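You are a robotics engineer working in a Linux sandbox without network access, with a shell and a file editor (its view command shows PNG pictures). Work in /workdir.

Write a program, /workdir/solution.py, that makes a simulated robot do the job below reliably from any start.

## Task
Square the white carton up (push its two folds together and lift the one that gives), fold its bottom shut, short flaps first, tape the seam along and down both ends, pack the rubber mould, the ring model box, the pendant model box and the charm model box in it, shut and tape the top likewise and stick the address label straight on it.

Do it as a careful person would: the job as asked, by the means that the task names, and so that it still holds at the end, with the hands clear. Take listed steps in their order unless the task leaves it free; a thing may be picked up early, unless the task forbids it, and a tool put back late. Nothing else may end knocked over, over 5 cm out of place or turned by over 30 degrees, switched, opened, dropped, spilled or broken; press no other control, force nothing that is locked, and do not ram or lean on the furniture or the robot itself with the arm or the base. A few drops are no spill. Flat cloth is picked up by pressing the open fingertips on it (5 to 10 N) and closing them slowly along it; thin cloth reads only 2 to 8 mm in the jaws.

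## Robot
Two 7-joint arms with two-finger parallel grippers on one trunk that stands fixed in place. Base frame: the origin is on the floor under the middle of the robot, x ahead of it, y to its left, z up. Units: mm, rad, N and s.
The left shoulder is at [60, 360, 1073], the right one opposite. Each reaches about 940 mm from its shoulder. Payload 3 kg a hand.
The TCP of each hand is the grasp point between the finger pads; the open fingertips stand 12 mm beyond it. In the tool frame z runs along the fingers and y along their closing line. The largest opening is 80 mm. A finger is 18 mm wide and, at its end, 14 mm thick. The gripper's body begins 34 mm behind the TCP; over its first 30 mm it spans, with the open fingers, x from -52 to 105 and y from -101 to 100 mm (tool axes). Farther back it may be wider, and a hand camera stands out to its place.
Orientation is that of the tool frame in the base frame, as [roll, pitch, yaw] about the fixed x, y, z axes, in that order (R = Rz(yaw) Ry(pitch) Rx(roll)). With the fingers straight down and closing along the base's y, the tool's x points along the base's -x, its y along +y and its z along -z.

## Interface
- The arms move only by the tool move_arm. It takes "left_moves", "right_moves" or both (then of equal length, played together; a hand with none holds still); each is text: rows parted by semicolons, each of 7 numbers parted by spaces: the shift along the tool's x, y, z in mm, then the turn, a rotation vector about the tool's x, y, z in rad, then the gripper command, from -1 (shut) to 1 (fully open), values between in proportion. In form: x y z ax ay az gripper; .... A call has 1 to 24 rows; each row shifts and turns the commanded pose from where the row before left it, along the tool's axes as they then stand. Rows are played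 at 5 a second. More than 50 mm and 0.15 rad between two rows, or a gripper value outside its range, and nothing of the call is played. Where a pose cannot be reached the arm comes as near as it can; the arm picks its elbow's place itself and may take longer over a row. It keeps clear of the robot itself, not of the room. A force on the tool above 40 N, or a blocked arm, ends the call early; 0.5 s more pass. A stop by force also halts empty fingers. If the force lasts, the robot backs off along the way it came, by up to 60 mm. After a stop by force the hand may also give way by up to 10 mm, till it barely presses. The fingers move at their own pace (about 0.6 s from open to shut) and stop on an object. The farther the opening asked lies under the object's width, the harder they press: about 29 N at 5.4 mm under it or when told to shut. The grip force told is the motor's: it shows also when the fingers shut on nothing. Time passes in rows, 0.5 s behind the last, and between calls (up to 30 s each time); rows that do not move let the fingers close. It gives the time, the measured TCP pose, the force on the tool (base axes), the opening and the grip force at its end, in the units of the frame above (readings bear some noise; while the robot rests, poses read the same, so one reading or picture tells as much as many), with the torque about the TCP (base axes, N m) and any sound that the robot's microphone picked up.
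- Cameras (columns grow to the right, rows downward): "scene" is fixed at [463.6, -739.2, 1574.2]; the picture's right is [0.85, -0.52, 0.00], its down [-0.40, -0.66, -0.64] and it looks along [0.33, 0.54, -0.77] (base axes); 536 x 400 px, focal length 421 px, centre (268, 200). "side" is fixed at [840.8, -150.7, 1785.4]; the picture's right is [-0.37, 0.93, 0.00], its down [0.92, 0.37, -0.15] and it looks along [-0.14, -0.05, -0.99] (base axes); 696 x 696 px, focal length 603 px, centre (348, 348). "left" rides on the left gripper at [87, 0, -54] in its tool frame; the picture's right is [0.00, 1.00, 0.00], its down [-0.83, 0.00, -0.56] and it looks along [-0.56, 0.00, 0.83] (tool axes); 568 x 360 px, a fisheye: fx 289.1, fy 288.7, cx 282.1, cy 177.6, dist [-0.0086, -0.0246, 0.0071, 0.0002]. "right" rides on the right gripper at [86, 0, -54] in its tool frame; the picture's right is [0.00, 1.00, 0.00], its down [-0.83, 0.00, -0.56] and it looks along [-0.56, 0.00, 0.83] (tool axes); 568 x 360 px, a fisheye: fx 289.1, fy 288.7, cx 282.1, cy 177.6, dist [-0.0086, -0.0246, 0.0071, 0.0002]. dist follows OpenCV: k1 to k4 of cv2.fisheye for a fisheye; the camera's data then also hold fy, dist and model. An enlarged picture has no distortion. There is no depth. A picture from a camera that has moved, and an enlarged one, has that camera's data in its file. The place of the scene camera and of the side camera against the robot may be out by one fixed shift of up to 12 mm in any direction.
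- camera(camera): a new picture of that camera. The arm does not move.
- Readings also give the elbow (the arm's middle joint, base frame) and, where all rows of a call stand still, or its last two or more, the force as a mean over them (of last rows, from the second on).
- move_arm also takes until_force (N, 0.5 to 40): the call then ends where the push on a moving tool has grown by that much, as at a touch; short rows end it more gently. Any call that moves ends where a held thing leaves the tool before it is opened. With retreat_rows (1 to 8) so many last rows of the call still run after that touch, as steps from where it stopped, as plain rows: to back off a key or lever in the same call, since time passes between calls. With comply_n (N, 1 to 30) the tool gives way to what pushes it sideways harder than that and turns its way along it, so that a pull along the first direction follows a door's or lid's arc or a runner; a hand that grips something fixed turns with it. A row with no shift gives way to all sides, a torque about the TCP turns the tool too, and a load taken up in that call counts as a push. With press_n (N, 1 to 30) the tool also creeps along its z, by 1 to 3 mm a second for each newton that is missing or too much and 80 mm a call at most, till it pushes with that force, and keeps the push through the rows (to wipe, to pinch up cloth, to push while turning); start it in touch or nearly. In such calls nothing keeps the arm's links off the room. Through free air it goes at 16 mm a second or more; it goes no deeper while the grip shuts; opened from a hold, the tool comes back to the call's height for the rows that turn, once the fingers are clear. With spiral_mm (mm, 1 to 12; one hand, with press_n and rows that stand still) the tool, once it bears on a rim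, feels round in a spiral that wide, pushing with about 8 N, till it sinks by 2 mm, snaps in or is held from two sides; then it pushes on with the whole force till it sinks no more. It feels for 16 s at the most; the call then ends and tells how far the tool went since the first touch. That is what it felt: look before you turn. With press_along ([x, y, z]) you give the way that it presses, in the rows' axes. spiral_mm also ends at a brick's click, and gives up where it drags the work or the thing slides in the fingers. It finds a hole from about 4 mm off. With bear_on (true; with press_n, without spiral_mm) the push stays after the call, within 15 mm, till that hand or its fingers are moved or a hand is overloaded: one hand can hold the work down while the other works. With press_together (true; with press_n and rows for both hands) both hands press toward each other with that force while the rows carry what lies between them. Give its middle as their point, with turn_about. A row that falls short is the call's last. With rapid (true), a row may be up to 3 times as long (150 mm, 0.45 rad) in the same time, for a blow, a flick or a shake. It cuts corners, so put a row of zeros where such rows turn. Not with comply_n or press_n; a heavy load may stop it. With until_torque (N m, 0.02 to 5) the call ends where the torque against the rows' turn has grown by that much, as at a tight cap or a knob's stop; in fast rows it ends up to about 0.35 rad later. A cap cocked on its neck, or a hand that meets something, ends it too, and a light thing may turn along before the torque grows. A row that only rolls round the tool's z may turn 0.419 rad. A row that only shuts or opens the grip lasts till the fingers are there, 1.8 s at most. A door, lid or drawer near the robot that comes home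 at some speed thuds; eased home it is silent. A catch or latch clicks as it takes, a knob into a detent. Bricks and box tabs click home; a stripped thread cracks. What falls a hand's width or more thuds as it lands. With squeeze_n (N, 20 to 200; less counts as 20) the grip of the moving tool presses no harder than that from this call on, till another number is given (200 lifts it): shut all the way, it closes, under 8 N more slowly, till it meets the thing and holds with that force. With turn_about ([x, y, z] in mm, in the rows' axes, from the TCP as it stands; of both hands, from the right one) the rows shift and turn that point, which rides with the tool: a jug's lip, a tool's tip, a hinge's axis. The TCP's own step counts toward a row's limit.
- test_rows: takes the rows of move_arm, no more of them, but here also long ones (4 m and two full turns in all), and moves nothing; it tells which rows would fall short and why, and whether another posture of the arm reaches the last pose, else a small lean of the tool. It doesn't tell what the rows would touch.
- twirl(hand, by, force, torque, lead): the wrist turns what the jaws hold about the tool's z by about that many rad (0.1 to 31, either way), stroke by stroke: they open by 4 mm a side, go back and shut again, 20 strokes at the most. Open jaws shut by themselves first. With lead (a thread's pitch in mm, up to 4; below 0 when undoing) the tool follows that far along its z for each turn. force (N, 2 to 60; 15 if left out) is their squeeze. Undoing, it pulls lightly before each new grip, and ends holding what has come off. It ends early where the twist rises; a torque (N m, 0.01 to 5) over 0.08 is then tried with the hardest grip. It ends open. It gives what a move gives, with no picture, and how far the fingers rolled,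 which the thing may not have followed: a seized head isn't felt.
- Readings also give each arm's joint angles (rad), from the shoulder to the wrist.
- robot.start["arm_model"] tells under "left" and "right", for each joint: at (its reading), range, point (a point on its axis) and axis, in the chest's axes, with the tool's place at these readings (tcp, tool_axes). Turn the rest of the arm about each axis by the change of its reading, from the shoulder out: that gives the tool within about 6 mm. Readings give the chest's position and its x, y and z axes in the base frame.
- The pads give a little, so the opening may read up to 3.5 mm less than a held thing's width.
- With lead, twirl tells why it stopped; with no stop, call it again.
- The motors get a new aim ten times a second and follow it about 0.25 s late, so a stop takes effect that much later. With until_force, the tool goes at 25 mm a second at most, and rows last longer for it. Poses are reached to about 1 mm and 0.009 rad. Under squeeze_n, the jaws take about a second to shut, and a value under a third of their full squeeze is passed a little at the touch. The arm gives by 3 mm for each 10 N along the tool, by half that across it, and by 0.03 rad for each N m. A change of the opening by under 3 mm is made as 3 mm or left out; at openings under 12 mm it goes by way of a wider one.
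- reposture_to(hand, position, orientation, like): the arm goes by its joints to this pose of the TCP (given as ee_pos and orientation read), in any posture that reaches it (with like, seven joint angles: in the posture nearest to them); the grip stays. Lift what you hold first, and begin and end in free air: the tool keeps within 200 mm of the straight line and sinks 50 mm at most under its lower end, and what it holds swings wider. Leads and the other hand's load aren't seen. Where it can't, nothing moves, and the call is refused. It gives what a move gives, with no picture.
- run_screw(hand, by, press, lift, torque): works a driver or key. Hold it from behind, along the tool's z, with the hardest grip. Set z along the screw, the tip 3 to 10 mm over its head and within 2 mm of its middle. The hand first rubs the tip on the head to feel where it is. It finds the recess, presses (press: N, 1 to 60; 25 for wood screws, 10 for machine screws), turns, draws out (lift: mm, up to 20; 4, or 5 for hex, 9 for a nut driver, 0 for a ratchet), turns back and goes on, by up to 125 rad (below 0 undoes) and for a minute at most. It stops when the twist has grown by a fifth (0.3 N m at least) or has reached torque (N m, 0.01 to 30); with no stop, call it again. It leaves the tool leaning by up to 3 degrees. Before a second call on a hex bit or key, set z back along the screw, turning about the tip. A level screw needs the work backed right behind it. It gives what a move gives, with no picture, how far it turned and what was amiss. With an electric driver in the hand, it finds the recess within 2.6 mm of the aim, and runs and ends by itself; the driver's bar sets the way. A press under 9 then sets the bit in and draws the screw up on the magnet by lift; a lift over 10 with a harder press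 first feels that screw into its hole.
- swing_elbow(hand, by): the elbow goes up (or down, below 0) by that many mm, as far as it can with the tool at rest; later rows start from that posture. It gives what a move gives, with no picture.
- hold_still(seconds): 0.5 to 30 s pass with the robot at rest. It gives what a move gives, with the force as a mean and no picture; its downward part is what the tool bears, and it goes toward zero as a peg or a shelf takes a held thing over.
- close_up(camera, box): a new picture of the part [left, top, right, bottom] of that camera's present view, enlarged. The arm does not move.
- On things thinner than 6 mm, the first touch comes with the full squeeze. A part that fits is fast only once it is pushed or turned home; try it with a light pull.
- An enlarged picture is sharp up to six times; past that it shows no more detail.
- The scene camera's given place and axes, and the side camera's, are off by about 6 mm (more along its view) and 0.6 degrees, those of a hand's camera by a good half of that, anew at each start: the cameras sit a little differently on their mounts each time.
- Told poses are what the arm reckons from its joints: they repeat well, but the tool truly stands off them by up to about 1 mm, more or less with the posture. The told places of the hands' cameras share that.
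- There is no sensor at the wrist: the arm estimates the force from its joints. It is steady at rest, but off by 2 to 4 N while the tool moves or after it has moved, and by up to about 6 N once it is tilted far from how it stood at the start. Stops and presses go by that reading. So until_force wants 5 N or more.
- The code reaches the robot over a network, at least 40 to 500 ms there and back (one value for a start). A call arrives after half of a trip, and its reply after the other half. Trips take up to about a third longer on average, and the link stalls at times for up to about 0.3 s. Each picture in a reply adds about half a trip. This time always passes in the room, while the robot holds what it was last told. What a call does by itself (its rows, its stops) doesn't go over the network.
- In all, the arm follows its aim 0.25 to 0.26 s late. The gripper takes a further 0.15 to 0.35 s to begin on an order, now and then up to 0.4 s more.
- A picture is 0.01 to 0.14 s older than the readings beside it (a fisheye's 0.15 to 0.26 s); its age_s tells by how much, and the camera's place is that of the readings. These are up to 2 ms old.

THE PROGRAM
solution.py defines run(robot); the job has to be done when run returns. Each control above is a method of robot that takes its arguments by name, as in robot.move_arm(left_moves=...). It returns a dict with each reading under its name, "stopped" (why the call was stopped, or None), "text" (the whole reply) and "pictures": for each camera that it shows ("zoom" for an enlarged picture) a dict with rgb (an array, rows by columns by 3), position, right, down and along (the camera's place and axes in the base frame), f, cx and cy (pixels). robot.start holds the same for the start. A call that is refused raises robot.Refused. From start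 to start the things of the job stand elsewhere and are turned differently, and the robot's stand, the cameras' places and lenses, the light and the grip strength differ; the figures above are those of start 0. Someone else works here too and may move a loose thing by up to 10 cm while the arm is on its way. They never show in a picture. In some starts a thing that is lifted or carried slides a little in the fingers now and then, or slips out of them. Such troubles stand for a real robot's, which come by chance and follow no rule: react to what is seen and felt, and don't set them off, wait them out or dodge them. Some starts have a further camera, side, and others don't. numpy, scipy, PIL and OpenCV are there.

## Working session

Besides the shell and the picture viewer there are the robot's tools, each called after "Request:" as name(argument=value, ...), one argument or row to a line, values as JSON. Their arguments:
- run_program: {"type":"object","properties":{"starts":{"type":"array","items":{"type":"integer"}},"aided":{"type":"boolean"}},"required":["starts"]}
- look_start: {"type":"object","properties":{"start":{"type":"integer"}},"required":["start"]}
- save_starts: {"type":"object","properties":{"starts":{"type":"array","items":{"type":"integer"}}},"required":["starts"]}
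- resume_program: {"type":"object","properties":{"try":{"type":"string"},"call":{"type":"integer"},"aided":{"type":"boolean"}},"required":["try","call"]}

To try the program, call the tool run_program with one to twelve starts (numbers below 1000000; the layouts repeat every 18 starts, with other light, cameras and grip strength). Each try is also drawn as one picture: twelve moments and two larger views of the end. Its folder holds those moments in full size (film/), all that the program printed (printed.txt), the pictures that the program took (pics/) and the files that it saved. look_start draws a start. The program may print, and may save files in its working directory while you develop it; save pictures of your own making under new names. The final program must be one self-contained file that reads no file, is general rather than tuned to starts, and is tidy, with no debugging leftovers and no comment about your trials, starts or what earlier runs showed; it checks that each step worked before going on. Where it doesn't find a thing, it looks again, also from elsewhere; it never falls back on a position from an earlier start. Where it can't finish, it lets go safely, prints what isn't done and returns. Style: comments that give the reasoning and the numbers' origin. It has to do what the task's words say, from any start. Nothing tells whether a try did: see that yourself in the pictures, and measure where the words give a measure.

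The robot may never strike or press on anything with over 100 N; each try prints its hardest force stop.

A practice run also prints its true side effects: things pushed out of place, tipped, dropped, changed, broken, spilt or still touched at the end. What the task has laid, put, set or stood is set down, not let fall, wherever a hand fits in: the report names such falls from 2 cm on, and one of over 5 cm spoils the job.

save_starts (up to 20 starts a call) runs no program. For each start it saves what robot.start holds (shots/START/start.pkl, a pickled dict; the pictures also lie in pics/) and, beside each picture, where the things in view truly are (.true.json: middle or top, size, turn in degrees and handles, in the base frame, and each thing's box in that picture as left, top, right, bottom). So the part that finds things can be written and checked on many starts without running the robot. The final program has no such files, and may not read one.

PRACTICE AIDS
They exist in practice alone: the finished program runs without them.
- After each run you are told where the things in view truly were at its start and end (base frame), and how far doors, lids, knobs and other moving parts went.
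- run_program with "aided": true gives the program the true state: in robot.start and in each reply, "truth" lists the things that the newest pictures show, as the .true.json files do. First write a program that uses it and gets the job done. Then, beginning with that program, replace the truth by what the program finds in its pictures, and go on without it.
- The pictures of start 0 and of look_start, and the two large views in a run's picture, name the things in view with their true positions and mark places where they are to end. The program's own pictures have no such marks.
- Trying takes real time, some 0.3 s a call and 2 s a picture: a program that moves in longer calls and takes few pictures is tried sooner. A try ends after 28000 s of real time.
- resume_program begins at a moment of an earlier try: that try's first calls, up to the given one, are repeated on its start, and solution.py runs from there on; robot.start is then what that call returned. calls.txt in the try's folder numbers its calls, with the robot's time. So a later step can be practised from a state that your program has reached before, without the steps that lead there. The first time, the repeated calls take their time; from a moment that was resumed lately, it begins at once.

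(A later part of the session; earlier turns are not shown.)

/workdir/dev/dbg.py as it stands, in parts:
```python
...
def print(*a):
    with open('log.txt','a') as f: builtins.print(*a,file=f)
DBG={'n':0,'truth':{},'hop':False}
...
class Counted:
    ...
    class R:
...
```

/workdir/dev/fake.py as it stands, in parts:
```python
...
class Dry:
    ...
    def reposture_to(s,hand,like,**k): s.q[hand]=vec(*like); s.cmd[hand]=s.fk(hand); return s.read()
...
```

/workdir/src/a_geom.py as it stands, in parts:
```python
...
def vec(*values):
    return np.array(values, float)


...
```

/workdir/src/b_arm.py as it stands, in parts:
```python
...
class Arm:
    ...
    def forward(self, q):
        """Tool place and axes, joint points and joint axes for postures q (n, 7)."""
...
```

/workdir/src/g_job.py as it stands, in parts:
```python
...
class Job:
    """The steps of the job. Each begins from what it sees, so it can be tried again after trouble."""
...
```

```bash
cd /workdir && sed -n 1,330p src/g_job.py
```

```text
# ---------------------------------------------------------------- the job

def close(a, b, mm, degrees):
    return max(a.gap(b) / (mm, np.radians(degrees))) < 1


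def check(worked, complaint):
    if not worked:
        raise Trouble(complaint)


class Job:
    """The steps of the job. Each begins from what it sees, so it can be tried again after trouble."""

    def __init__(self, robot):
        self.rig = Rig(robot)
        self.eyes = Eyes(self.rig)
        self.planner = Planner(self.rig, self.eyes)
        self.work = self.site = None    # what the carton was last placed for, and where
        self.held = {}                  # for a laden hand, the thing's name and the grasp on it
        self.homeless = []              # the goods for which there is no other place just now
        self.jammed = False             # whether a short flap would not pass the long ones
        self.strips = 0                 # how many ends are taped
        self.used = []                  # the goods once packed, the feeder once empty
        self.steps = [("find the things", self.eyes.survey),
                      ("square the carton up", self.erect),
                      ("stand the carton bottom up", self.stand_up),
                      ("fold the bottom shut", self.fold),
                      ("tape the bottom", lambda: self.tape(1, FLIPPING)),
                      ("turn the carton over", self.turn_over),
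                      *[("pack the " + name, lambda name=name: self.pack(name)) for name in GOODS],
                      ("fold the top shut", self.fold),
                      ("tape the top", lambda: self.tape(2, ADDRESSING)),
                      ("stick the label on", self.address)]

    @property
    def carton(self):
        return self.eyes.places["carton"]

    def loose(self):
        return [name for name in GOODS if name not in self.used]

    # ------------------------------------------------------------ keeping track

    def review(self):
        """Looks at all the things again, as they may have been moved or have slipped from a hand."""
        for name in THINGS:
            if name in self.loose() and name not in self.rig.room and self.eyes.sees_packed(name):
                self.used.append(name)
            if name not in self.used:
                hand = "right" if name in ("carton", "gun") else "left"
                self.rig.park(OTHER[hand])
                # What the carton hides just now is sought again when its turn comes.
                with suppress(*[Trouble] * (name != "carton")):
                    self.eyes.find(name, hand, [])

    def confirm(self, pictures):
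        """Measures the carton afresh; the work planned only holds if it is about where it was."""
        expected = self.carton
        seen = self.eyes.recognise("carton", pictures)
        check(seen and close(expected, seen, 25, 8), "the carton is not as expected")
        return pictures

    def take_stand(self, paths, opening):
        """Brings hands to the starts of their paths on the carton, the nearer one first."""
        for hand in sorted(paths, key=lambda hand: norm(self.rig.aim[hand].p - self.carton.p)):
            self.rig.grip(hand, opening)
            self.rig.travel(hand, self.carton @ sparse(paths[hand]))

    def hover(self, hand, name, grasps, onward=lambda grasp: []):
        """Brings a hand over the best of some grasps() on a thing; gives it in the thing's frame.

        Things may be moved while the arm is on its way, so the hand stops short, where its
        camera sees the whole thing, and seeks it again.
        """
        self.rig.park(OTHER[hand])
        for _ in range(4):
            place = self.eyes.places[name]
            paths = [place @ [before(grasp), grasp] + onward(grasp) for grasp in grasps()]
            check(paths, "there is no room to grasp the %s" % name)
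            grasp = place.inverse() @ self.rig.travel(hand, *paths)[1]
            seen = self.eyes.recognise(name, [self.eyes.shoot(hand)])
            if seen and close(place, seen, 10, 8):
                self.rig.go(hand, [seen @ grasp + z * Z for z in (80, 35)], step=20)
                return grasp
            if not seen:
                self.eyes.find(name, hand, [])
        raise Trouble("the %s does not stay in one place" % name)

    def withdraw(self):
        """Takes both hands off the work, and sets down what they still hold."""
        rig, eyes, self.site = self.rig, self.eyes, None
        for hand in HANDS:
            if hand in self.held and rig.opening(hand) < 10:
                del self.held[hand]
                rig.load[hand] = None
            if rig.load[hand] is None:
                rig.grip(hand, max(rig.jaws[hand], 40))
        low = [hand for hand in HANDS if eyes.top and rig.aim[hand].p[2] < eyes.top + 240]
        if low:
            # Level hands may have the carton between them, so they draw back before they rise.
            clear = {hand: rig.aim[hand].back(20 * (rig.aim[hand].R[2, 2] > -0.3)) for hand in low}
            rig.move({hand: [pose, pose + (eyes.top + 250 - pose.p[2]) * Z] for hand, pose in clear.items()}, step=10)
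        for hand, (name, grasp) in list(self.held.items()):
            rig.park(OTHER[hand])
            self.put(hand, name, grasp, [eyes.places[name]])

    # ------------------------------------------------------------ moving things about

    def bring(self, *works):
        """Slides the carton to a place that suits some work, and clears the goods from there."""
        placed = self.site and self.work in works and close(self.carton, self.site, 25, 8)
        if self.site and not placed:
            self.review()
        shape = self.carton.inverse() @ self.rig.room["carton"]
        stuck = [name for name in self.loose() if name in self.homeless or not self.grasps("left", name)]
        if not placed:
            self.work, self.site = self.planner.site(self.carton, shape, works, stuck)
        work = self.work

        def easy():
            return self.planner.ease([self.carton], shape, work, np.ones(1), 0.12)

        site = self.carton if placed and easy() else self.site
        needed = carried(site.p, site.R, np.vstack([filled(shape), work.balls])) + (0, 0, 0, work.berth - 4)
        for _ in range(10):
            way = self.planner.slide(self.carton, site, shape, stuck)
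            swept = np.vstack([needed, *carried(*stacked(way), filled(shape))])
            for name in self.loose():
                if name not in stuck and clearance(swept, self.rig.room[name]) < 4:
                    self.set_aside(name, swept)
            if close(self.carton, site, 4, 2) or close(self.carton, site, 8, 4) and easy():
                self.homeless = []
                return
            self.drag(way)
        raise Trouble("the carton does not follow the hand")

    def drag(self, way):
        """Slides the carton by an upright flap, or else by bearing on it."""
        rig, eyes = self.rig, self.eyes
        pinch = eyes.skew and pinching(eyes.upper)
        grasps = pinch or (dragging(LID)[1::2] if eyes.skew else dragging(12))      # a pad on each long flap
        rig.grip("right", 40 if pinch else 80)
        grasp = self.hover("right", "carton", lambda: grasps, lambda grasp: [pose @ grasp for pose in way])
        rig.go("right", self.carton @ grasp + 4 * Z, step=15)
        if pinch:
            rig.grip("right", 0, squeeze_n=200)
            rig.shift("right", 3 * Z)
        else:
            # A carton that stands on its flaps has them bent under by the drag of 10 N.
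            rig.bear("right", 6 if eyes.lower is OPEN else 10)
        grasp = self.carton.inverse() @ rig.aim["right"]
        path = subdivide([[pose @ grasp for pose in way]], 12, 0.05 if pinch else 0.02)[0][1:]
        if not pinch:
            # Two pads slip if they twist a carton on the spot; one that slides in circles turns freely.
            path = [pose + 10 * turn(Z, 45 * i) @ X for i, pose in enumerate(path)] + path[-1:]
        rig.go("right", path)
        rig.grip("right", 40 if pinch else 80)
        rig.shift("right", 130 * Z)
        eyes.place("carton", way[-1])
        eyes.find("carton", "right", [eyes.shoot("right")])

    def access(self, hand, poses, *ignored):
        """The room (mm, up to 15) that an open hand has on its way to each of some grasps."""
        rig, paths = self.rig, [[before(pose), pose + 70 * Z, pose + 35 * Z, pose] for pose in poses]
        room = clearance(carried(*stacked(sum(paths, [])), OPEN_HAND), rig.obstacles("bench", *ignored))
        ease = rig.arms[hand].postures(paths, rig.obstacles(), 16)[1]
        return np.minimum(room.reshape(-1, 4).min(1), 100 * ease - 8).clip(None, 15)

    def grasps(self, hand, name, least=0):
        """The ways in which a hand can take one of the goods, best first; it is the right that packs.

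        The hand's balls are some 6 mm too big, so at need the room may be as little as least.
        """
        ways = holds(self.eyes.things[name].size, hand == "right")
        room = self.access(hand, self.eyes.places[name] @ ways, name).clip(None, 8)
        order = np.argsort(np.linspace(0, 6, len(ways)) - room)[:12]
        return [ways[i] for i in order if room[i] > np.clip(room.max() - 2, least, 0)]

    def pick(self, hand, name, grasps, opening, squeeze):
        """Lifts a thing by one of some grasps(); gives the hand's pose in the thing's frame."""
        rig, eyes = self.rig, self.eyes
        for _ in range(4):
            rig.grip(hand, opening)
            grasp = self.hover(hand, name, grasps)
            pose, thing = eyes.places[name] @ grasp, eyes.things[name]
            if not rig.go(hand, pose, until_force=7):
                eyes.lifted |= {name} & set(GOODS)
                rig.grip(hand, 0, squeeze_n=squeeze)
                rig.shift(hand, 130 * Z, step=25)
                if abs(rig.opening(hand) - thing.size @ np.abs(grasp.R[:, 1]).round()) < 7:
                    if name in GOODS and on_edge(thing.size) and grasp.R[2, 0] < -0.5:
                        eyes.things[name], grasp = GOODS[name], laid_flat(thing.size, grasp)
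                    self.held[hand], rig.load[hand] = (name, grasp), filled(grasp.inverse() @ eyes.things[name].bulk)
                    del rig.room[name]
                    return grasp
                rig.go(hand, pose, until_force=7)
                rig.grip(hand, opening)
            rig.shift(hand, 130 * Z)
        raise Trouble("the %s could not be picked up" % name)

    def let_go(self, hand):
        self.rig.grip(hand, min(self.rig.opening(hand) + 14, 80))
        self.rig.load[hand] = None
        del self.held[hand]

    def put(self, hand, name, grasp, places):
        """Stands the held thing at the best of some places on the bench."""
        rig = self.rig
        pose = rig.travel(hand, *[[place @ grasp + z * Z for z in (110, 0)] for place in places])[1]
        rig.go(hand, pose + 40 * Z, step=25)
        rig.touch(hand, -55 * Z, 5)
        self.let_go(hand)
        self.eyes.place(name, pose @ grasp.inverse())
        rig.shift(hand, 60 * Z)
        rig.jaws[hand] = 80
        rig.go(hand, before(pose))
        self.eyes.find(name, hand, [self.eyes.shoot(hand)])
        self.eyes.lifted.discard(name)

    def set_aside(self, name, swept, hand_over=False):
        """Moves one of the goods out of the way of some balls, and before it any that hem it in.

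        To hand it over, it goes where the right hand can take it for packing.
        """
        eyes, place = self.eyes, self.eyes.places[name]
        for other in self.loose():
            beside = 0 < norm(eyes.places[other].p - place.p) < 150
            if beside and not self.grasps("left", name) and self.grasps("left", other):
                self.set_aside(other, [*swept, vec(*place.p, 90)])
        grasp = self.pick("left", name, lambda: self.grasps("left", name, -6), 80, 20)
        near = vec(450, 0 if hand_over else 300, 0)
        # The last margin is just more than half the diagonal of the largest of the goods.
        places = [Pose(p, turn(Z, yaw) @ place.R) for margin, stride in ((80, 3), (58, 3), (46, 2))
                  for p in eyes.free_spots(near, margin, swept)[:20 * stride:stride]
                  for yaw in (0, -45, 45, -90, 90)]
        room = self.access("left", [place @ grasp for place in places]) if places else vec(-9)
        if room.max() < 0:
            self.homeless.append(name)
            raise Trouble("the bench has no room for the %s" % name)
        if hand_over:
            taken = sum([place @ holds(GOODS[name].size, True)[:2] for place in places], [])
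            room = np.minimum(room, self.access("right", taken).reshape(-1, 2).max(1))
        self.put("left", name, grasp, [places[i] for i in np.flatnonzero(room > room.max() - 2)[:8]])

    # ------------------------------------------------------------ setting the carton up

    def erect(self):
        if not self.eyes.skew:
            self.bring(ERECTING)
            self.square()
            self.lock()
        self.eyes.find("carton", "left", self.look_into_mouth())
        check(abs(self.eyes.skew - 90) < 15, "the carton does not stay square")

    def look_into_mouth(self):
        return [self.eyes.look("left", self.carton.p, self.carton.yaw + 55, 380, 45)]

    def square(self):
        """Pushes the two folds together and lifts the right one; ends with that hand holding the carton square."""
        rig, eyes = self.rig, self.eyes
        self.take_stand({hand: [beside_fold(hand, 110)] + [squaring(hand, a) for a in OPENING] for hand in HANDS}, 50)
        self.confirm([eyes.shoot(hand) for hand in HANDS])
        flat = self.carton
        rig.move({hand: flat @ [beside_fold(hand, 30), beside_fold(hand, 5)] for hand in HANDS}, step=20)
        # The left fold is only 7 mm high, so that hand feels for the bench.
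        low = (rig.touch("left", -15 * Z).p - (flat @ beside_fold("left", -3)).p) * Z
        rig.move({"left": [flat @ beside_fold("left", 0) + low, flat @ squaring("left", 0) + low],
                  "right": flat @ [beside_fold("right", 0), squaring("right", 0) + 5 * X]}, step=5)
        # Where the right hand feels the carton against the left tells its length to the millimetre.
        slack = {"left": low, "right": rig.touch("right", flat.R @ X * -15).p - (flat @ squaring("right", 0)).p}
        rig.move({hand: [flat @ squaring(hand, a) + slack[hand] for a in OPENING] for hand in HANDS}, step=4)
        rig.bear("right", 25, rig.aim["right"].R[:, 2], 40)
        eyes.lower, eyes.upper, eyes.skew = OPEN, OPEN, 90
        lying = eyes.place("carton", flat @ LYING)
        rig.go("left", [rig.aim["left"] + lying.R @ by for by in (vec(-15, 0, 0), vec(-40, 20, 0))], step=8)
        rig.shift("left", 180 * Z)

    def lock(self):
        """Folds one short flap in, which keeps the walls from springing back; it only fits a square carton."""
        rig, eyes = self.rig, self.eyes
        for _ in range(6):
            pictures = self.look_into_mouth()
            if not eyes.recognise("carton", pictures):
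                pictures = [eyes.look("left", self.carton.p, self.carton.yaw + 20, 420, 35)]
                check(eyes.recognise("carton", pictures), "the carton did not open")
            if eyes.flap(2, pictures) > 35:
                break
            if abs(eyes.skew - 90) > 1.5:
                rig.shift("right", -WIDTH * cos(eyes.skew) * self.carton.R[:, 0], step=3)
                continue
            rig.grip("left", 0)
            path = rig.travel("left", self.carton @ locking())
            rig.go("left", path[1], step=25)
            rig.go("left", path[2:], step=6)
            rig.go("left", path[::-1], step=25)
            eyes.expect(2, 52)
        rig.go("right", [rig.aim["right"] + self.carton.R @ by for by in (vec(6, 10, 0), vec(40, 40, 0))], step=5)
        rig.shift("right", 100 * Z)

    def roll(self, axis, angle, shape, grasp):
        """Turns the carton between both hands; gives the pose in which that leaves it."""
        rig, carton = self.rig, self.carton
        axis = carton.R @ axis
        approach, carry, retreat = ({hand: rolling(hand, carton, axis, angle, shape, grasp)[k] for hand in HANDS}
                                    for k in range(3))
        self.take_stand({hand: carton.inverse() @ (approach[hand] + carry[hand] + retreat[hand]) for hand in HANDS}, 40)
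        check(not rig.move({hand: approach[hand][:2] for hand in HANDS}, until_force=12),
              "a hand met something beside the carton")
        idle = (rig.force("left") - rig.force("right")) @ axis
        rig.move({hand: approach[hand][2:] for hand in HANDS}, step=4)
        check((rig.force("left") - rig.force("right")) @ axis > idle + 4, "the carton is not between the hands")
        rig.move(carry, step=15, angle=0.1)
        rig.move(retreat, step=10, angle=0.1)
        return rolled(carton, axis, angle, shape)

    def look_over(self):
        eyes = self.eyes
        eyes.find("carton", "left", [eyes.look(hand, self.carton.p, -SIDE[hand] * 50) for hand in HANDS])

    def stand_up(self):
        if self.carton.R[2, 2] < 0.5:
            self.eyes.place("carton", self.roll(*STANDING_UP))
        self.look_over()

    def turn_over(self):
        eyes = self.eyes
        if eyes.lower is OPEN:
            self.bring(FLIPPING)
            carton = self.roll(*TURNING_OVER)
```

```bash
cd /workdir && sed -n 330,625p src/g_job.py
```

```text
            carton = self.roll(*TURNING_OVER)
            eyes.lower, eyes.upper, eyes.skew = SHUT, OPEN, 90
            eyes.place("carton", carton @ Pose(0 * Z, turn(Y, 180)))
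        self.look_over()

    # ------------------------------------------------------------ shutting and taping an end

    def fold(self):
        rig, eyes = self.rig, self.eyes
        self.bring(*SEALING)
        if eyes.upper[1] < FOLDED:
            self.crease()
            rig.grip("right", 80)
            gap = FLAP * (sin(eyes.upper[2]) - sin(eyes.upper[0])) / 2
            rig.go("right", self.carton @ holding_short_flaps(gap), step=12)
            self.fold_long_flap("left", 1)
        self.stand_by_flaps(1)
        if eyes.upper[3] < FOLDED:
            self.fold_long_flap("right", 3)
        self.stand_by_flaps(3)

    def crease(self):
        """Overbends the short flaps; each springs back by half, far enough in for one hand to hold both."""
        rig, eyes = self.rig, self.eyes
        for _ in range(7):
            self.take_stand({"left": sum(folding("left"), []),
                             "right": holding_short_flaps() + creasing(1) + creasing(-1)}, 70)
            pictures = self.confirm([eyes.shoot(hand) for hand in HANDS])
            angle, k = min((eyes.flap(k, pictures), k) for k in (0, 2))
            if angle > 49:
                return
            # The short flaps pass the long ones by 2 mm, which a lean of 1.6 degrees uses up.
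            if self.jammed or eyes.upper[1::2].max() > 1.6:
                self.spread()
                continue
            path = self.carton @ creasing(1 - k, angle)
            rig.grip("right", 0)
            rig.go("right", path[:2])
            self.jammed = rig.go("right", path[2:-1], step=6, until_force=28)
            check(not self.jammed, "a short flap is caught on a long one")
            rig.go("right", [path[-1], self.carton @ holding_short_flaps()[0]])
            eyes.expect(k, 58)
        raise Trouble("the short flaps do not stay in")

    def spread(self):
        """Bends both long flaps outward at once, so that each hand holds the carton against the other."""
        self.take_stand({hand: spreading(hand) for hand in HANDS}, 70)
        self.rig.move({hand: self.carton @ (spreading(hand) + spreading(hand)[::-1]) for hand in HANDS}, step=8)
        self.eyes.expect([1, 3], -6)
        self.jammed = False

    def fold_long_flap(self, hand, k):
        """Folds a long flap flat. It springs back by half, which still keeps the short flaps down."""
        rig = self.rig
        approach, first, second, back = self.carton @ list(folding(hand, self.eyes.upper[k]))
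        rig.go(hand, approach[1:-1], step=25)
        rig.go(hand, approach[-1:] + first, step=5)
        if hand == "left":
            rig.shift("right", 130 * Z, step=15)
            rig.shift("right", self.carton.R @ vec(0, -100, 40))
        rig.go(hand, second, step=8)
        rig.go(hand, back)
        self.eyes.expect([0, 2, k], (87, 87, 45))

    def stand_by_flaps(self, k):
        self.take_stand({hand: sum(folding(hand), []) for hand in HANDS}, 70)
        pictures = self.confirm([self.eyes.shoot(hand) for hand in HANDS])
        check(self.eyes.flap(k, pictures) > FOLDED, "a long flap does not stay in")

    def tape(self, strips, next_work):
        rig, eyes = self.rig, self.eyes
        if self.strips < strips:
            self.bring(*SEALING)
            self.pick("right", "gun", lambda: [HANDLE], 60, 200)
            rig.travel("right", self.carton @ sparse(sum(taping(self.work.onward), [])),
                       beside=self.carton @ holding_long_flaps())
            self.confirm([eyes.look("left", self.carton.p + 60 * Z, self.carton.yaw - 50, 400, 55)])
            self.draw_tape()
            self.strips += 1
            self.put("right", "gun", HANDLE, [eyes.places["gun"]])
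        self.check_tape(-1, eyes.look("left", self.carton.p, self.carton.yaw - 25, 380, 50))
        # A hand only gets round to see the far wall once the carton is nearer.
        self.bring(next_work)
        rig.park("left")
        rig.travel("right", [self.carton @ PEERING])
        self.check_tape(1, eyes.shoot("right"))

    def check_tape(self, end, picture):
        self.confirm([picture])
        if not self.eyes.taped(end, picture):
            self.strips -= 1
            raise Trouble("the tape does not run along the seam and down both ends")

    def start_tape(self, stroke):
        """Rolls up the far wall; the tape has caught there once it is heard to unwind."""
        rig, outward, clear = self.rig, self.carton.R[:, 0], self.rig.aim["right"]
        rig.sounds.clear()
        for deeper in (0, 6, 12):
            rig.go("right", [pose + -deeper * outward for pose in stroke], step=7)
            if rig.heard("rip"):
                return
            rig.go("right", [clear + 54 * Z, clear], step=7)
        raise Trouble("the tape does not catch on the carton")

    def roller_lag(self):
        """How far the carton holds the roller above where it was sent."""
        return ((self.rig.pose("right") @ GUN_GRIP.inverse()).p - (self.rig.aim["right"] @ GUN_GRIP.inverse()).p)[2]

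    def press_roller(self):
        """Shifts the gun along its length till the roller bears on the lid with 10 N; gives that shift.

        The force reading errs by as much as the tape needs to stick. The arm's give tells it
        better, 0.45 mm for each newton.
        """
        rig, shift = self.rig, 0
        for _ in range(3):
            missing = np.clip(4.5 - self.roller_lag(), -4, 4)
            if abs(missing) < 1:
                break
            rig.shift("right", missing * rig.aim["right"].R @ GUN_GRIP.R[0], step=3)
            shift += missing
        return shift

    def draw_tape(self):
        """One strip from the far wall to the near one, while the left hand holds the carton."""
        rig, eyes, carton, onward = self.rig, self.eyes, self.carton, self.work.onward
        ahead = carton.R[:, 0]
        slide = onward * ahead
        parts, steady = iter(carton @ taping(onward)), (carton + slide) @ steadying()
        deeper, inward = 0, 0

        def draw(path=None, step=7):
            rig.go("right", [pose + (inward - deeper * pose.R[:, 0]) for pose in path or next(parts)], step=step)

        self.take_stand({"left": helping_to_tape(onward)}, 70)
        _, over, down = carton @ holding_long_flaps()
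        rig.go("left", [over, down + 15 * Z], step=12)
        rig.go("left", down, step=4)
        draw(step=20)
        self.start_tape(next(parts))
        draw()
        deeper = self.press_roller()
        draw()
        if onward:
            # The left hand drags the carton; the roller eases off, to spare it the friction.
            lifted = {"left": rig.aim["left"] + -2 * Z, "right": rig.aim["right"] + 4 * Z}
            rig.move({hand: [pose, pose + slide] for hand, pose in lifted.items()}, step=10)
            eyes.place("carton", carton + slide)
        rig.go("left", steady[:3], step=25)
        draw()
        # The carton may have lagged or been pulled back, and the roller has to clear its corner.
        eyes.expect(range(4), SHUT)
        eyes.recognise("carton", [eyes.shoot("left")])
        inward = (self.carton.p - carton.p - slide) @ ahead * ahead
        rig.go("left", [pose + inward for pose in steady[3:]], step=20)
        rig.bear("left", 14)
        inward -= 5 * ahead
        draw()
        start = rig.aim["right"].p - inward
        for _ in range(3):
            if self.roller_lag() > 5:
                rig.shift("right", -5 * ahead, step=5)
        with suppress(Trouble):     # a weak grip gives way at less, but at enough for the tape
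            rig.bear("right", 7, ahead, 14)
        inward = rig.aim["right"].p - start
        draw()
        rig.sounds.clear()
        for pose in next(parts):
            if not rig.heard("snap"):
                draw([pose])
        draw(step=15)
        rig.go("left", steady[:1:-1], step=25)

    # ------------------------------------------------------------ packing

    def pack(self, name):
        """Makes two stacks by turns. In the task's order each thing ends 15 mm above the other
        stack, which the camera has to clear."""
        rig, eyes = self.rig, self.eyes
        if name in self.used:
            return
        count = list(GOODS).index(name)
        side = 1 - 2 * (count % 2)
        height = sum(thing.shape[..., 2].max() for thing in list(GOODS.values())[count::-2])
        self.bring(FILLING)
        for _ in range(3):
            if self.grasps("right", name) and not on_edge(eyes.things[name].size):
                break
            self.set_aside(name, [], hand_over=True)
        self.pick("right", name, lambda: self.grasps("right", name), 80, 20)
        check(any(self.stow(side, height, aside) for aside in (0, -4, 4)), "the hand does not get into the carton")
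        check(eyes.sees_packed(name), "the %s is not seen in the carton" % name)
        self.used.append(name)

    def stow(self, side, height, aside):
        """Lowers the held thing onto its stack and lets go; tells whether it got there."""
        rig, eyes = self.rig, self.eyes
        self.confirm([eyes.look("right", self.carton @ vec(0, 25 * side, 60), self.carton.yaw + 90 * side, 310, 10)])
        path = rig.travel("right", self.carton @ packing(side, height, aside))
        check(rig.opening("right") > 20, "one of the goods slipped from the hand")
        rig.go("right", path[1], step=25)
        if not rig.go("right", path[2:-1], step=5, until_force=12):
            rig.go("right", path[-1], step=5, until_force=8)
        arrived = rig.pose("right").p[2] < path[-1].p[2] + 14
        if arrived:
            self.let_go("right")
        rig.go("right", [pose for pose in path[::-1] if pose.p[2] > rig.aim["right"].p[2]], step=15)
        return arrived

    # ------------------------------------------------------------ the label

    def address(self):
        if "feeder" not in self.used:
            self.bring(ADDRESSING)
            self.take_label()
        if self.rig.load["left"] is not None:
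            self.lay_label()
        self.smooth_label()

    def take_label(self):
        rig, eyes, way = self.rig, self.eyes, OFFERED @ peeling()
        rig.grip("left", 60)
        self.hover("left", "feeder", lambda: way[:1], lambda _: eyes.places["feeder"] @ way)
        feeder = eyes.places["feeder"]
        rig.go("left", feeder @ way[:2], step=10)
        rig.grip("left", 0, squeeze_n=200)
        rig.go("left", feeder @ way[2:], step=8)
        bare = shown([eyes.shoot("left")], feeder @ OFFERED @ brick(40, 40, 0), "dark")
        check(bare.mean() > 0.5, "the label stays on the feeder")
        rig.load["left"] = filled(boxes((-38, 38, -60, 0, 0, 100)))
        self.used.append("feeder")

    def lay_label(self):
        """The glue clings to a finger, so the right hand holds the label down while the left draws away."""
        rig, eyes = self.rig, self.eyes
        rig.travel("left", self.carton @ LABEL @ sparse(sum(labelling(), [])))
        rig.grip("right", 30)
        self.confirm([eyes.look("right", self.carton.p, self.carton.yaw + 110, 340, 40)])
        label = self.carton @ LABEL
        lay, leave = label @ labelling()
        rig.go("left", lay, step=6)
        rig.go("right", rig.travel("right", label @ dabbing(40, 30), beside=leave)[1], step=20)
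        rig.bear("right", 12)
        rig.grip("left", 10)
        rig.load["left"] = None
        rig.go("left", leave, step=1.5)
        rig.shift("left", label.R @ vec(-90, 0, 90))
        rig.shift("right", 60 * Z)

    def smooth_label(self):
        """Dabs the label down all over, as wiping would drag the carton; then checks it by its red band."""
        rig, label = self.rig, self.carton @ LABEL
        rig.park("left")
        rig.travel("right", label @ (dabbing(48) + dabbing(-48)))
        for x, opening in ((-4, 30), (-34, 30), (-50, 44), (26, 44), (42, 44)):
            down = label @ dabbing(x)[1]
            rig.jaws["right"] = opening
            rig.go("right", [down + 25 * Z, down], step=12)
            rig.bear("right", 12)
            rig.shift("right", 30 * Z)
        rig.jaws["right"] = 80
        rig.shift("right", 100 * Z)
        pictures = self.confirm([self.eyes.look("right", self.carton.p, label.yaw, 320, 25)])
        seen, share = locate(boxes((-20, -7, -33, 33, 0, 1)), self.carton @ LABEL, pictures, "red", 10)
        check(share > 0.4 and close(seen, self.carton @ LABEL, 20, 5), "the label does not lie straight on the lid")

    # ------------------------------------------------------------ seeing it through

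    def attempt(self, step):
        """Tries a step up to five times, with a fresh look round after each trouble; tells if it worked."""
        for again in range(5):
            try:
                if again:
                    self.withdraw()
                if again and self.work:
                    self.review()
                step()
                return True
            except Exception as trouble:
                print("Trouble:", trouble)
        return False

    def leave_off(self):
        for action in (self.withdraw, lambda: self.rig.park("left"), lambda: self.rig.park("right")):
            try:
                action()
            except (Trouble, self.rig.robot.Refused) as trouble:
                print("Trouble:", trouble)


def run(robot):
    job = Job(robot)
    while job.steps and job.attempt(job.steps[0][1]):
        job.steps.pop(0)
    job.leave_off()
    print("Not done: " + "; ".join(name for name, _ in job.steps) if job.steps else "Done.")
```

```bash
cd /workdir && ls runs/097_start45 && sed -n 78,90p runs/097_start45/calls.txt | cut -c1-300; cat dev/mk.sh; cat dev/e1.py; ls dev; cat dev/dbg.py
```

```text
calls.txt
ck_01.pkl
film
film.png
log.txt
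pics
printed.txt
shot_0005.pkl
shot_0009.pkl
shot_0013.pkl
shot_0018.pkl
shot_0024.pkl
shot_0028.pkl
shot_0033.pkl
shot_0037.pkl
shot_0050.pkl
shot_0062.pkl
shot_0071.pkl
shot_0079.pkl
shot_0091.pkl
shot_0095.pkl
shot_0101.pkl
shot_0104.pkl
shot_0107.pkl
shot_0110.pkl
shot_0114.pkl
shot_0132.pkl
shot_0136.pkl
shot_0142.pkl
shot_0145.pkl
shot_0148.pkl
shot_0151.pkl
shot_0155.pkl
shot_0172.pkl
shot_0176.pkl
shot_0182.pkl
shot_0185.pkl
shot_0188.pkl
shot_0191.pkl
shot_0195.pkl
solution.py
v01_fail.pkl
v01_fail.png
v02_fail.pkl
v02_fail.png
v03_fail.pkl
v03_fail.png
v04_fail.pkl
v04_fail.png
78 159.2 s move_arm
79 159.3 s camera
80 161.0 s move_arm
81 162.9 s reposture_to
82 164.4 s reposture_to
83 165.6 s reposture_to
84 167.0 s reposture_to
85 167.1 s camera
86 167.2 s close_up
87 170.7 s move_arm
88 172.3 s reposture_to
89 173.9 s reposture_to
90 174.7 s move_arm
#!/bin/bash
# usage: mk.sh [run-prefix step]  -> builds solution.py with debug hooks (dev/e1.py may override); prints the call to resume from
cd /workdir; cat src/*.py dev/armdata.py dev/dbg.py dev/e1.py > solution.py
python3 - "$@" <<'P' 
import sys,glob,pickle,zlib,base64
ck=None
if len(sys.argv)>2:
    f=glob.glob(f'runs/{sys.argv[1]}*/ck_{int(sys.argv[2]):02d}.pkl'); f=sorted(f,key=len)[0]; raw=open(f,'rb').read(); ck=base64.b64encode(zlib.compress(raw)).decode(); print(f,'call',pickle.loads(raw)['n'])
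open('solution.py','a').write('\nCK=%r\n'%ck)
P
python3 -m py_compile solution.py
OOPS=4
armdata.py
base0.py
base1.py
base2.py
dbg.py
dry.sh
e0.py
e1.py
ed.py
fake.py
final.sh
kin.py
last.sh
mk.sh
mont.py
off.py
sum.sh
sv.py
tl.py
tp.sh
tv.py
# ---- development hooks (never part of the final program)
import builtins, pickle, time, traceback
np.set_printoptions(suppress=True,linewidth=200,precision=2)
def print(*a):
    with open('log.txt','a') as f: builtins.print(*a,file=f)
DBG={'n':0,'truth':{},'hop':False}
_note=Rig.note
def note(s,r):
    _note(s,r)
    if r.get('heard'): print('   heard',r['heard'])
    if r['stopped'] and 'as was asked' not in r['stopped']: print('   STOP',r['stopped'][:150])
    for k,v in r.items():
        if 'out of reach' in k: print('   !',k,v)
Rig.note=note
_hop=Rig.hop
def hop(s,h,q):
    was=s.joints(h); t=s.reading['time']; d=np.abs(q-s.joints(h)).max(); ok=_hop(s,h,q); e=np.abs(q-s.joints(h)).max()
    if not ok or e>0.3 or DBG['hop'] or s.reading['time']-t>6: print('   hop',h,ok,'d%.2f err %.2f %.1fs'%(d,e,s.reading['time']-t),q,was,s.reading['text'][:s.reading['text'].find('time')][:200] if s.reading['time']-t>6 else '')
    return ok
Rig.hop=hop
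_init=Rig.__init__
def init(s,robot):
    if 'arm_model' not in robot.start:
        r=robot.hold_still(seconds=0.5); pics=robot.start.get('pictures'); robot.start.update(r); robot.start.update(ARM); robot.start['pictures']=pics
    _init(s,robot); DBG['rig']=s
    for h in HANDS:
        if s.reading[h+'_finger_force']>15: s.jaws[h]=0
Rig.__init__=init
def st(tag,hs=HANDS):
    s=DBG['rig']; print(tag,'t=%.0f'%s.reading['time'],' | '.join('%s p%s F%s o%.1f'%(h[0],s.pose(h).p.round(1),s.force(h),s.opening(h)) for h in hs))
def tr(tag='',more=(),T=None):
    T={t['name']:t for t in (T or DBG['rig'].reading.get('truth') or [])}; DBG['truth'].update(T); o=[]
    for n,t in sorted(T.items()):
        if 'now' in t and 'carton' in n:
            if abs(t['now'])>.5 and 'back wall' not in n and not ('right wall' in n and 'white carton left wall' in T): o.append(''.join(w[0] for w in n.replace('back','K').split()[2:])+'=%g'%(round(t['now'],1 if 'wall' in n else 0)+0))
        elif n=='white carton' or any(m in n for m in more): o.append('%s %s y%s t%s'%(n.split()[-1 if n=='white carton' else 0],[int(x) for x in t.get('centre',t.get('top'))],t['yaw'],t.get('tilt')))
    print('  T',tag,' '.join(o)); return DBG['truth']
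def dproj(c,P):
    d=np.asarray(P,float)-c['position']; x,y,z=d@c['right'],d@c['down'],d@c['along']
    if c.get('model')=='fisheye':
        r=np.hypot(x,y)+1e-9; t=np.arctan2(r,z)
        return np.stack([c['cx']+c['f']*t*x/r,c['cy']+c['fy']*t*y/r],-1)
    return np.stack([c['cx']+c['f']*x/z,c['cy']+c['f']*y/z],-1)
def snap(cam,name=None,P=None,rad=220,more=()):
    robot=DBG['rig'].robot; r=robot.camera(camera=cam); p=r['pictures'][cam]; T=r.get('truth')
    if P is not None:
        uv=dproj(p,P); k=rad/norm(P-p['position'])*p['f']; H,W=p['rgb'].shape[:2]
        try: p=robot.close_up(camera=cam,box=[int(max(0,uv[0]-k)),int(max(0,uv[1]-k)),int(min(W,uv[0]+k)),int(min(H,uv[1]+k))])['pictures']['zoom']
        except Exception as e: print('zoom',e)
    if name:
        im=p['rgb'][:,:,::-1]; DBG['n']+=1; name='v%02d_%s'%(DBG['n'],name)
        cv2.imwrite(name+'.png',im[::-1,::-1] if cam in HANDS else im); pickle.dump(dict(p,poses={h:(DBG['rig'].pose(h).p,DBG['rig'].pose(h).R) for h in HANDS},truth=T),open(name+'.pkl','wb'))
    return tr(name or '',more,T) if T else None
def campose(pos,target,right):
    al=unit(target-pos); r=unit(right-al*(right@al)); R=np.column_stack([r,np.cross(al,r),al])@np.array([[0,1,0],[-0.828,0,-0.561],[-0.561,0,0.828]])
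    R=Rotation.from_matrix(R).as_matrix(); return Pose(pos-R@[86.5,0,-54],R)
def truecarton(up):
    T=DBG['truth']; c=vec(*T['white carton']['centre']); a=T['white carton']['yaw']; u=turn(Z,a)@X; w=np.cross(Z,u)*-up
    th=[t['now'] for n,t in T.items() if n.endswith(('left wall','right wall'))]; th=th[0] if th else 90
    m=c+76.75*(u*cos(th)+w*sin(th)); return spot(m[0],m[1],740,wrap(a+30,180)-30)
CONSTS=[OPEN,SHUT,ERECTING,FLIPPING,FILLING,ADDRESSING,*SEALING]
def plain(o):
    if isinstance(o,Pose): return ('@P',o.p,o.R)
    if isinstance(o,Thing): return ('@G',(o.colour,o.shape,o.bulk,o.detail),0)
    for i,w in enumerate(CONSTS):
        if o is w: return ('@C',i,0)
    if isinstance(o,tuple): return ('@T',[plain(v) for v in o],0)
    if isinstance(o,dict): return {k:plain(v) for k,v in o.items()}
    if isinstance(o,list): return [plain(v) for v in o]
    return o
def unplain(o):
    if isinstance(o,tuple) and len(o)==3 and isinstance(o[0],str) and o[0]=='@G': return Thing(*o[1])
    if isinstance(o,tuple) and len(o)==3 and isinstance(o[0],str) and o[0]=='@P': return Pose(o[1],o[2])
    if isinstance(o,tuple) and len(o)==3 and isinstance(o[0],str): return CONSTS[o[1]] if o[0]=='@C' else tuple(unplain(o[1]))
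    if isinstance(o,dict): return {k:unplain(v) for k,v in o.items()}
    if isinstance(o,list): return [unplain(v) for v in o]
    return o
SKIP={'robot','arms','reading','rig','eyes','planner','steps'}
def parts(job): return dict(job=job,rig=job.rig,eyes=job.eyes)
class Counted:
    def __init__(s,robot,n): s._r=robot; s.n=n; s.start=robot.start; s.Refused=robot.Refused
    def __getattr__(s,k):
        f=getattr(s._r,k)
        def g(**a):
            r=f(**a); s.n+=1; return r
        return g
_site=Planner.site
def site(s,*a):
    t=time.time(); w,r=_site(s,*a); print('  site',r.p.round(),round(r.yaw),'same' if r is a[0] else '',w.onward,'%.0fs'%(time.time()-t)); return w,r
Planner.site=site
_shoot=Eyes.shoot
def shoot(s,h):
    r=s.rig.robot; got={}
    class R:
        def camera(_,**k): got.update(r.camera(**k)); return got
    s.rig.robot=R()
    try: p=_shoot(s,h)
    finally: s.rig.robot=r
    T=got.get('truth') or []; DBG['truth'].update({t['name']:t for t in T}); DBG['last']=T
    for hand,(n,g) in DBG['job'].held.items():
        for t in T:
            if t['name'].endswith(n):
                b=THINGS[n].bulk.reshape(-1,3); print('  INHAND',n.split()[0],((s.rig.pose(hand)@g.inverse()).inverse()@vec(*t['centre'])-(b.min(0)+b.max(0))/2).round())
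    if KEEP: pickle.dump(dict(got['pictures'][h],hand=h,truth=T,reading={k:v for k,v in s.rig.reading.items() if k not in('pictures','truth')},eyes=plain({k:v for k,v in vars(s).items() if k not in SKIP}),room=s.rig.room,load=s.rig.load),open('shot_%04d.pkl'%r.n,'wb'))
    return p
Eyes.shoot=shoot
_fit=fit; SH=[]
def fit(*a):
    r=_fit(*a); SH.append(int(100*r[1])); return r
_rec=Eyes.recognise
def recognise(s,n,*a,**k):
    SH.clear(); was=s.places.get(n); r=_rec(s,n,*a,**k); t=DBG['truth'].get({'carton':'white carton'}.get(n,n))
    if 'leaflet' in s.rig.room and len(a[0])<8 or r is None: print('  see',n.split()[0],'#%d'%s.rig.robot.n,r and '%s %.1f'%(r.p.round(1),r.yaw),'moved %.1f %.1f'%tuple(r.gap(was)*(1,57.3)) if r and was else '','q%d/%d'%(max(SH+[0]),len(SH)),*(('sk%.1f'%s.skew,s.upper.round(),truestate()) if n=='carton' and s.skew else ()),'true %s %s'%(t['centre'],t['yaw']) if t and n!='carton' else '')
    return r
Eyes.recognise=recognise
KEEP=True; UNTIL=99
def after(job): pass
def run(robot):
    import base64,zlib
    ck=pickle.loads(zlib.decompress(base64.b64decode(CK))) if CK else dict(i=0,n=0,state={})
    robot=Counted(robot,ck['n'])
    try:
        job=Job(robot); DBG['job']=job
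        for k,v in ck['state'].items(): vars(parts(job)[k]).update(unplain(v))
        for i,(name,step) in list(enumerate(job.steps))[ck['i']:UNTIL]:
            t=time.time(); print('==',i,name,'#%d'%robot.n,'t=%.0f'%job.rig.reading['time']); DBG['oops']=0
            if not job.attempt(step): job.leave_off(); print('GAVE UP',name); return
            pickle.dump(dict(i=i+1,n=robot.n,state={k:plain({a:b for a,b in vars(o).items() if a not in SKIP}) for k,o in parts(job).items()}),open('ck_%02d.pkl'%(i+1),'wb'))
        UNTIL<99 or job.leave_off(); after(job); print('DONE #%d'%robot.n,'t=%.0f'%job.rig.reading['time'])
    except Enough: print('ENOUGH')
    except Exception: print('#%d'%robot.n,''.join(l for l in traceback.format_exc().splitlines(True) if '^^' not in l and 'File' not in l)[-900:]); st('fail'); snap('scene','fail',DBG['job'].eyes.places['carton'].p if 'carton' in DBG['job'].eyes.places else None,350)

def truestate():
    T={t['name']:t for t in DBG.get('last',[])}; W={n.split()[2]:t for n,t in T.items() if n.endswith(' wall')}
    if not T: return ''
    if 'white carton' in T: W['front']=T['white carton']
    c=[(vec(*W[a]['centre'])+W[b]['centre'])/2 for a,b in (('left','right'),('front','back')) if a in W and b in W]
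    return 'TRUE %s y%s sk%s %s'%((np.mean(c,0).round(1) if c else None),T.get('white carton',{}).get('yaw'),[t['now'] for n,t in W.items() if n in('left','right')][:1],' '.join(''.join(w[0] for w in n.replace('back','K').split()[2:4])+str(round(t['now'])) for n,t in sorted(T.items()) if n.endswith('flap') and abs(t['now'])>.9))

def gr(tag):
    rig=DBG['rig']; c=DBG['job'].carton; f=lambda P:c.inverse()@P@GUN_GRIP.inverse(); a,m=f(rig.aim['right']),f(rig.pose('right'))
    print(tag,'aim',(a.p-LID*Z).round(),'dev',(m.p-a.p).round(1),'sw %.0f'%np.degrees(np.arctan2(-m.R[0,0],-m.R[2,0])),'F',(rig.force('right')@c.R).round(1),'o%.1f'%rig.opening('right'),'L',(rig.force('left')@c.R).round())

class Enough(BaseException): pass
OOPS=3
def oops():
    import sys
    job=DBG['job']; print('OOPS #%d'%job.rig.robot.n,sys.exc_info()[0].__name__,'/'.join('%s'%f.name for f in traceback.extract_tb(sys.exc_info()[2])[1:])); st('fail')
    snap('scene','fail',job.eyes.places['carton'].p if 'carton' in job.eyes.places else None,350); DBG['oops']+=1
    if DBG['oops']>=OOPS: raise Enough

import sys
_move=Rig.move
def move(s,paths,*a,**k):
    r=_move(s,paths,*a,**k); f=sys._getframe(1); chain=[]
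    while f: chain.append(f.f_code.co_name); f=f.f_back
    who=[c for c in chain if c not in('go','shift','move')]
    if 'grip' in who[:1] and 'pick' not in who[:2]: return r
    if 'draw_tape' in who and 'travel' not in who and list(paths)==['right']: gr(who[0])
    elif 'travel' not in who and 'hover' not in who: st('  .'+'<'.join(who[:1+(who[0] in('bear','touch','grip'))])+'!'*bool(r),list(paths))
    return r
Rig.move=move
_smooth=Job.smooth_label
def smooth(s):
    _smooth(s); g=s.carton@LABEL; print('  goal',g.p,g.yaw); snap('right','res',None,0,['address'])
Job.smooth_label=smooth
_aside=Job.set_aside
def aside(s,n,sw,hand_over=False): print('  aside',n,hand_over); return _aside(s,n,sw,hand_over)
Job.set_aside=aside
_taped=Eyes.taped
def taped(s,end,p):
    r=_taped(s,end,p); pts=np.linspace(vec(OUTER[0]*end,0,LID-4),vec(OUTER[0]*end,0,LID-96),47)+vec(0,-45,45)[:,None,None]*Y
    w=sample(p.shade,p.project(s.places['carton']@pts))@vec(0,1,-1)/1.5; print('  TAPED #%d'%s.rig.robot.n,end,r,''.join('#' if x>.35 else '.' for x in w[0]-w[1:].mean(0))); return r
Eyes.taped=taped

_attempt=Job.attempt
def attempt(s,step):
    global print
    def pr(*a):
        _print(*a)
        if a[0]=='Trouble:': oops()
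    print=pr
    try: return _attempt(s,step)
    finally: print=_print
_print=print; Job.attempt=attempt
```

```bash
cd /workdir && cat > dev/e1.py <<'E'
OOPS=4
def run(robot):
    robot=Counted(robot,84)
    job=Job(robot); DBG['job']=job; rig=job.rig
    for q in ([1.2,-1.33,-1.49,2.85,-1.49,1.62,-0.23],):
        q=vec(*q); p,R,pts,_=rig.arms['right'].forward(q[None]); print(p,R,pts,rig.arms['right'].low,rig.arms['right'].high)
        for like in (q.tolist(),None):
            try:
                k={'like':like} if like else {}
                r=robot.reposture_to(hand='right',position=p[0].tolist(),orientation=Rotation.from_matrix(R[0]).as_euler('xyz').tolist(),**k); print(r['text'][:900])
            except robot.Refused as e: print('REF',e)
E
dev/mk.sh
```

```text
(no output)
```

Request:
resume_program(
  try="097_start45",
  call=84,
  aided=true,
)

```text
start 45: the program ran to its end; ended at 168 s after 2 calls; force stops 0; side effects: none; picture: runs/098_start45/film.png
truly, at the start (base frame, mm): white carton middle [493.0, -248.0, 742.0], turned -88.0 degrees; rubber mould middle [432.0, -77.0, 750.0], turned 109.0 degrees; white carton inside top [451.0, -249.0, 818.0], turned -88.0 degrees; ring model box middle [503.0, 37.0, 758.0], turned -71.0 degrees; pendant model box middle [442.0, 172.0, 755.0], turned -127.0 degrees; charm model box middle [628.0, 43.0, 755.0], turned -95.0 degrees; address label middle [681.0, -118.0, 815.0], turned -117.0 degrees; white carton back bottom flap middle [411.0, -401.0, 751.0], turned to 0.0 degrees (shut 90.0, open 0.0); white carton right bottom flap middle [416.0, -431.0, 744.0], turned to -0.0 degrees (shut 90.0, open 0.0); white carton back wall middle [497.0, -398.0, 751.0],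 turned to 178.0 degrees (shut 90.0, open 0.0); white carton front bottom flap middle [406.0, -251.0, 742.0], turned to 0.0 degrees (shut 90.0, open 0.0); white carton left bottom flap middle [409.0, -221.0, 748.0], turned to 0.0 degrees (shut 90.0, open 0.0); white carton right wall middle [498.0, -428.0, 744.0], turned to 2.0 degrees (shut 90.0, open 0.0); white carton left wall middle [492.0, -218.0, 748.0], turned to 2.0 degrees (shut 90.0, open 0.0); white carton back top flap middle [584.0, -395.0, 751.0], turned to 0.0 degrees (shut 90.0, open 0.0); white carton right top flap middle [581.0, -425.0, 744.0], turned to -0.0 degrees (shut 90.0, open 0.0)
truly, at the end (base frame, mm): white carton middle [466.0, -157.0, 742.0], turned -115.0 degrees; rubber mould middle [581.0, 213.0, 750.0], turned 154.0 degrees; white carton inside top [428.0, -140.0, 818.0], turned -115.0 degrees; ring model box middle [503.0, 37.0, 758.0], turned -71.0 degrees; pendant model box middle [442.0, 172.0, 755.0], turned -127.0 degrees; charm model box middle [628.0, 43.0, 755.0], turned -95.0 degrees; address label middle [681.0, -118.0, 815.0], turned -117.0 degrees; white carton right wall middle [391.0, -321.0, 744.0], turned to 2.0 degrees (shut 90.0, open 0.0); white carton back wall middle [404.0, -294.0, 751.0], turned to 178.0 degrees (shut 90.0, open 0.0); white carton right top flap middle [466.0, -355.0, 744.0], turned to -0.0 degrees (shut 90.0, open 0.0); white carton right bottom flap middle [316.0, -287.0, 744.0], turned to -0.0 degrees (shut 90.0, open 0.0); white carton back top flap middle [482.0, -330.0, 751.0], turned to 0.0 degrees (shut 90.0, open 0.0); white carton back bottom flap middle [325.0, -258.0, 751.0], turned to 0.0 degrees (shut 90.0, open 0.0);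 white carton front top flap middle [545.0, -193.0, 742.0], turned to 0.0 degrees (shut 90.0, open 0.0); white carton front bottom flap middle [388.0, -121.0, 742.0], turned to 0.0 degrees (shut 90.0, open 0.0); white carton left wall middle [479.0, -130.0, 748.0], turned to 2.0 degrees (shut 90.0, open 0.0)
truly, parts that move: white carton back bottom flap turns from 90 (shut) to 0 (open) degrees: 0 at the start, 0 to 0 on the way, 0 at the end; white carton right bottom flap turns from 90 (shut) to 0 (open) degrees: -0 at the start, -0 to -0 on the way, -0 at the end; white carton back wall turns from 90 (shut) to 0 (open) degrees: 178 at the start, 178 to 178 on the way, 178 at the end; white carton front bottom flap turns from 90 (shut) to 0 (open) degrees: 0 at the start, 0 to 0 on the way, 0 at the end; white carton left bottom flap turns from 90 (shut) to 0 (open) degrees: 0 at the start, 0 to 0 on the way, 0 at the end; white carton right wall turns from 90 (shut) to 0 (open) degrees: 2 at the start, 2 to 2 on the way, 2 at the end; white carton left wall turns from 90 (shut) to 0 (open) degrees: 2 at the start, 2 to 2 on the way, 2 at the end; white carton back top flap turns from 90 (shut) to 0 (open) degrees: 0 at the start, 0 to 0 on the way, 0 at the end
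```

```bash
cd /workdir && cat runs/098_start45/log.txt
```

```text
[[ 355.73 -410.72  865.49]] [[[-0.41 -0.91 -0.1 ]
  [-0.88  0.42 -0.24]
  [ 0.26 -0.01 -0.97]]] [[[  60.16 -359.71 1073.  ]
  [  60.16 -359.71 1073.  ]
  [ -51.08 -645.7  1148.46]
  [  26.12 -674.03 1154.89]
  [ 324.51 -427.59 1087.61]
  [ 324.51 -427.59 1087.61]
  [ 366.2  -386.67  961.99]]] [-2.86 -1.73 -2.86  0.1  -2.86 -0.58 -3.65] [2.86 1.73 2.86 3.04 2.86 3.12 2.08]
REF it found no way there; nothing moved
time: 168.2
left_ee_pos: [419.9, 380.1, 1180.0]
left_orientation: [3.14, 0.0, -3.14]
left_force: [-0.3, -0.9, -1.0]
left_moment: [-0.03, 0.01, -0.06]
left_opening: 79.8
left_finger_force: 0.0
left_joint angles: [-0.515, -0.682, 0.349, 2.382, 0.218, 1.414, -0.272]
left_elbow: [-47.0, 267.1, 1367.0]
right_ee_pos: [355.4, -410.7, 865.0]
right_orientation: [-3.135, -0.264, -2.007]
right_force: [-1.6, 0.0, 0.0]
right_moment: [0.0, -0.04, -0.19]
right_opening: 49.9
right_finger_force: 0.0
right_joint angles: [0.834, -0.403, -1.059, 2.913, -0.962, 0.768, -0.49]
right_elbow: [55.0, -472.1, 1379.9]
chest position: [-0.0, 0.2, 1072.9]
chest axes: [[1.0, 0.0001, 0.0], [-0.0001, 1.0, -0.0001], [0.0, 0.0001, 1.0]]
```

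```bash
cd /workdir && grep -l "hop .* False" runs/*/log.txt | xargs grep -c "hop .* False"; cat dev/off.py | head -40
```

```text
runs/062_start0/log.txt:11
runs/085_start10/log.txt:2
runs/094_start8/log.txt:17
runs/097_start45/log.txt:36
runs/097_start46/log.txt:1
import glob,pickle,time
exec(''.join(open(f).read() for f in sorted(glob.glob('/workdir/src/*.py'))))
np.set_printoptions(suppress=True,linewidth=200,precision=2)
START=pickle.load(open('/workdir/shots/13/start.pkl','rb'))
ARMS={h:Arm(START,h) for h in HANDS}
TABLE=boxes((365,1200,-1500,1500,0,740))[0]
def rate(h,paths,tries=48,blocks=None):
    return ARMS[h].postures(subdivide(paths,50,.2),blocks or [TABLE],tries)
SURV=(0,2,3,5,6,7,9,10,12,14)
def truth(s):
    import json
    T={t['name']:t for f in glob.glob(f'/workdir/shots/{s%18}/pics/*.true.json') for t in json.load(open(f))['things']}
    if s%18==7: T['white carton']=dict(centre=[744,-300,742],yaw=-127)
    return T
PAL={'bench':(40,70,110),'white':(255,255,255),'dark':(60,60,60),'green':(0,200,0),'red':(0,0,255),'blue':(255,60,0),'amber':(0,200,255)}
def classes(p): return np.uint8(sum(p.colours[k][...,None]*np.array(v) for k,v in PAL.items())*p.seen[...,None])

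class Fake:
    class Refused(Exception): pass
    def __init__(s): s.start=START
def replay(f):
    """runs Eyes.survey on saved pictures"""
    D=pickle.load(open(f,'rb')); robot=Fake(); rig=Rig(robot); eyes=Eyes(rig); T={}
    def look_round(h):
        out=[]
        for d in D:
            if d['hand']==h:
                rig.reading=d['reading']; robot.camera=lambda camera:{'pictures':{h:d}}; out.append(eyes.shoot(h)); T.update({t['name']:t for t in d['truth'] or []})
        return out
    eyes.look_round=look_round; rig.park=rig.shift=lambda *a,**k:0; rig.travel=lambda h,*p:p[0]; rig.touch=lambda *a:Pose(vec(0,0,752.5))
    eyes.survey(); return eyes,T
def drawroom(room,extra=(),name=''):
    im=np.full((330,480,3),255,np.uint8); px=lambda P:np.int32(np.stack([(520-P[...,1])/2.9,(1200-P[...,0])/2.9],-1))
    for n,sh in room.items():
        for c in sh: cv2.fillConvexPoly(im,cv2.convexHull(px(c)),{'bench':(170,200,230),'neighbours':(220,220,220),'carton':(255,255,255),'leaflet':(150,150,150),'feeder':(0,0,0)}.get(n) or PAL[THINGS[n].colour])
    for sh,col in extra:
        for c in sh: cv2.polylines(im,[cv2.convexHull(px(c))],True,col)
    cv2.putText(im,str(name),(3,20),0,.7,(0,0,255),2); return im
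def grid(ims,n):
    ims=list(ims)+[0*ims[0]]*(-len(ims)%n); cv2.imwrite('/workdir/tmp/m.png',np.vstack([np.hstack(ims[i:i+n]) for i in range(0,len(ims),n)]))
```

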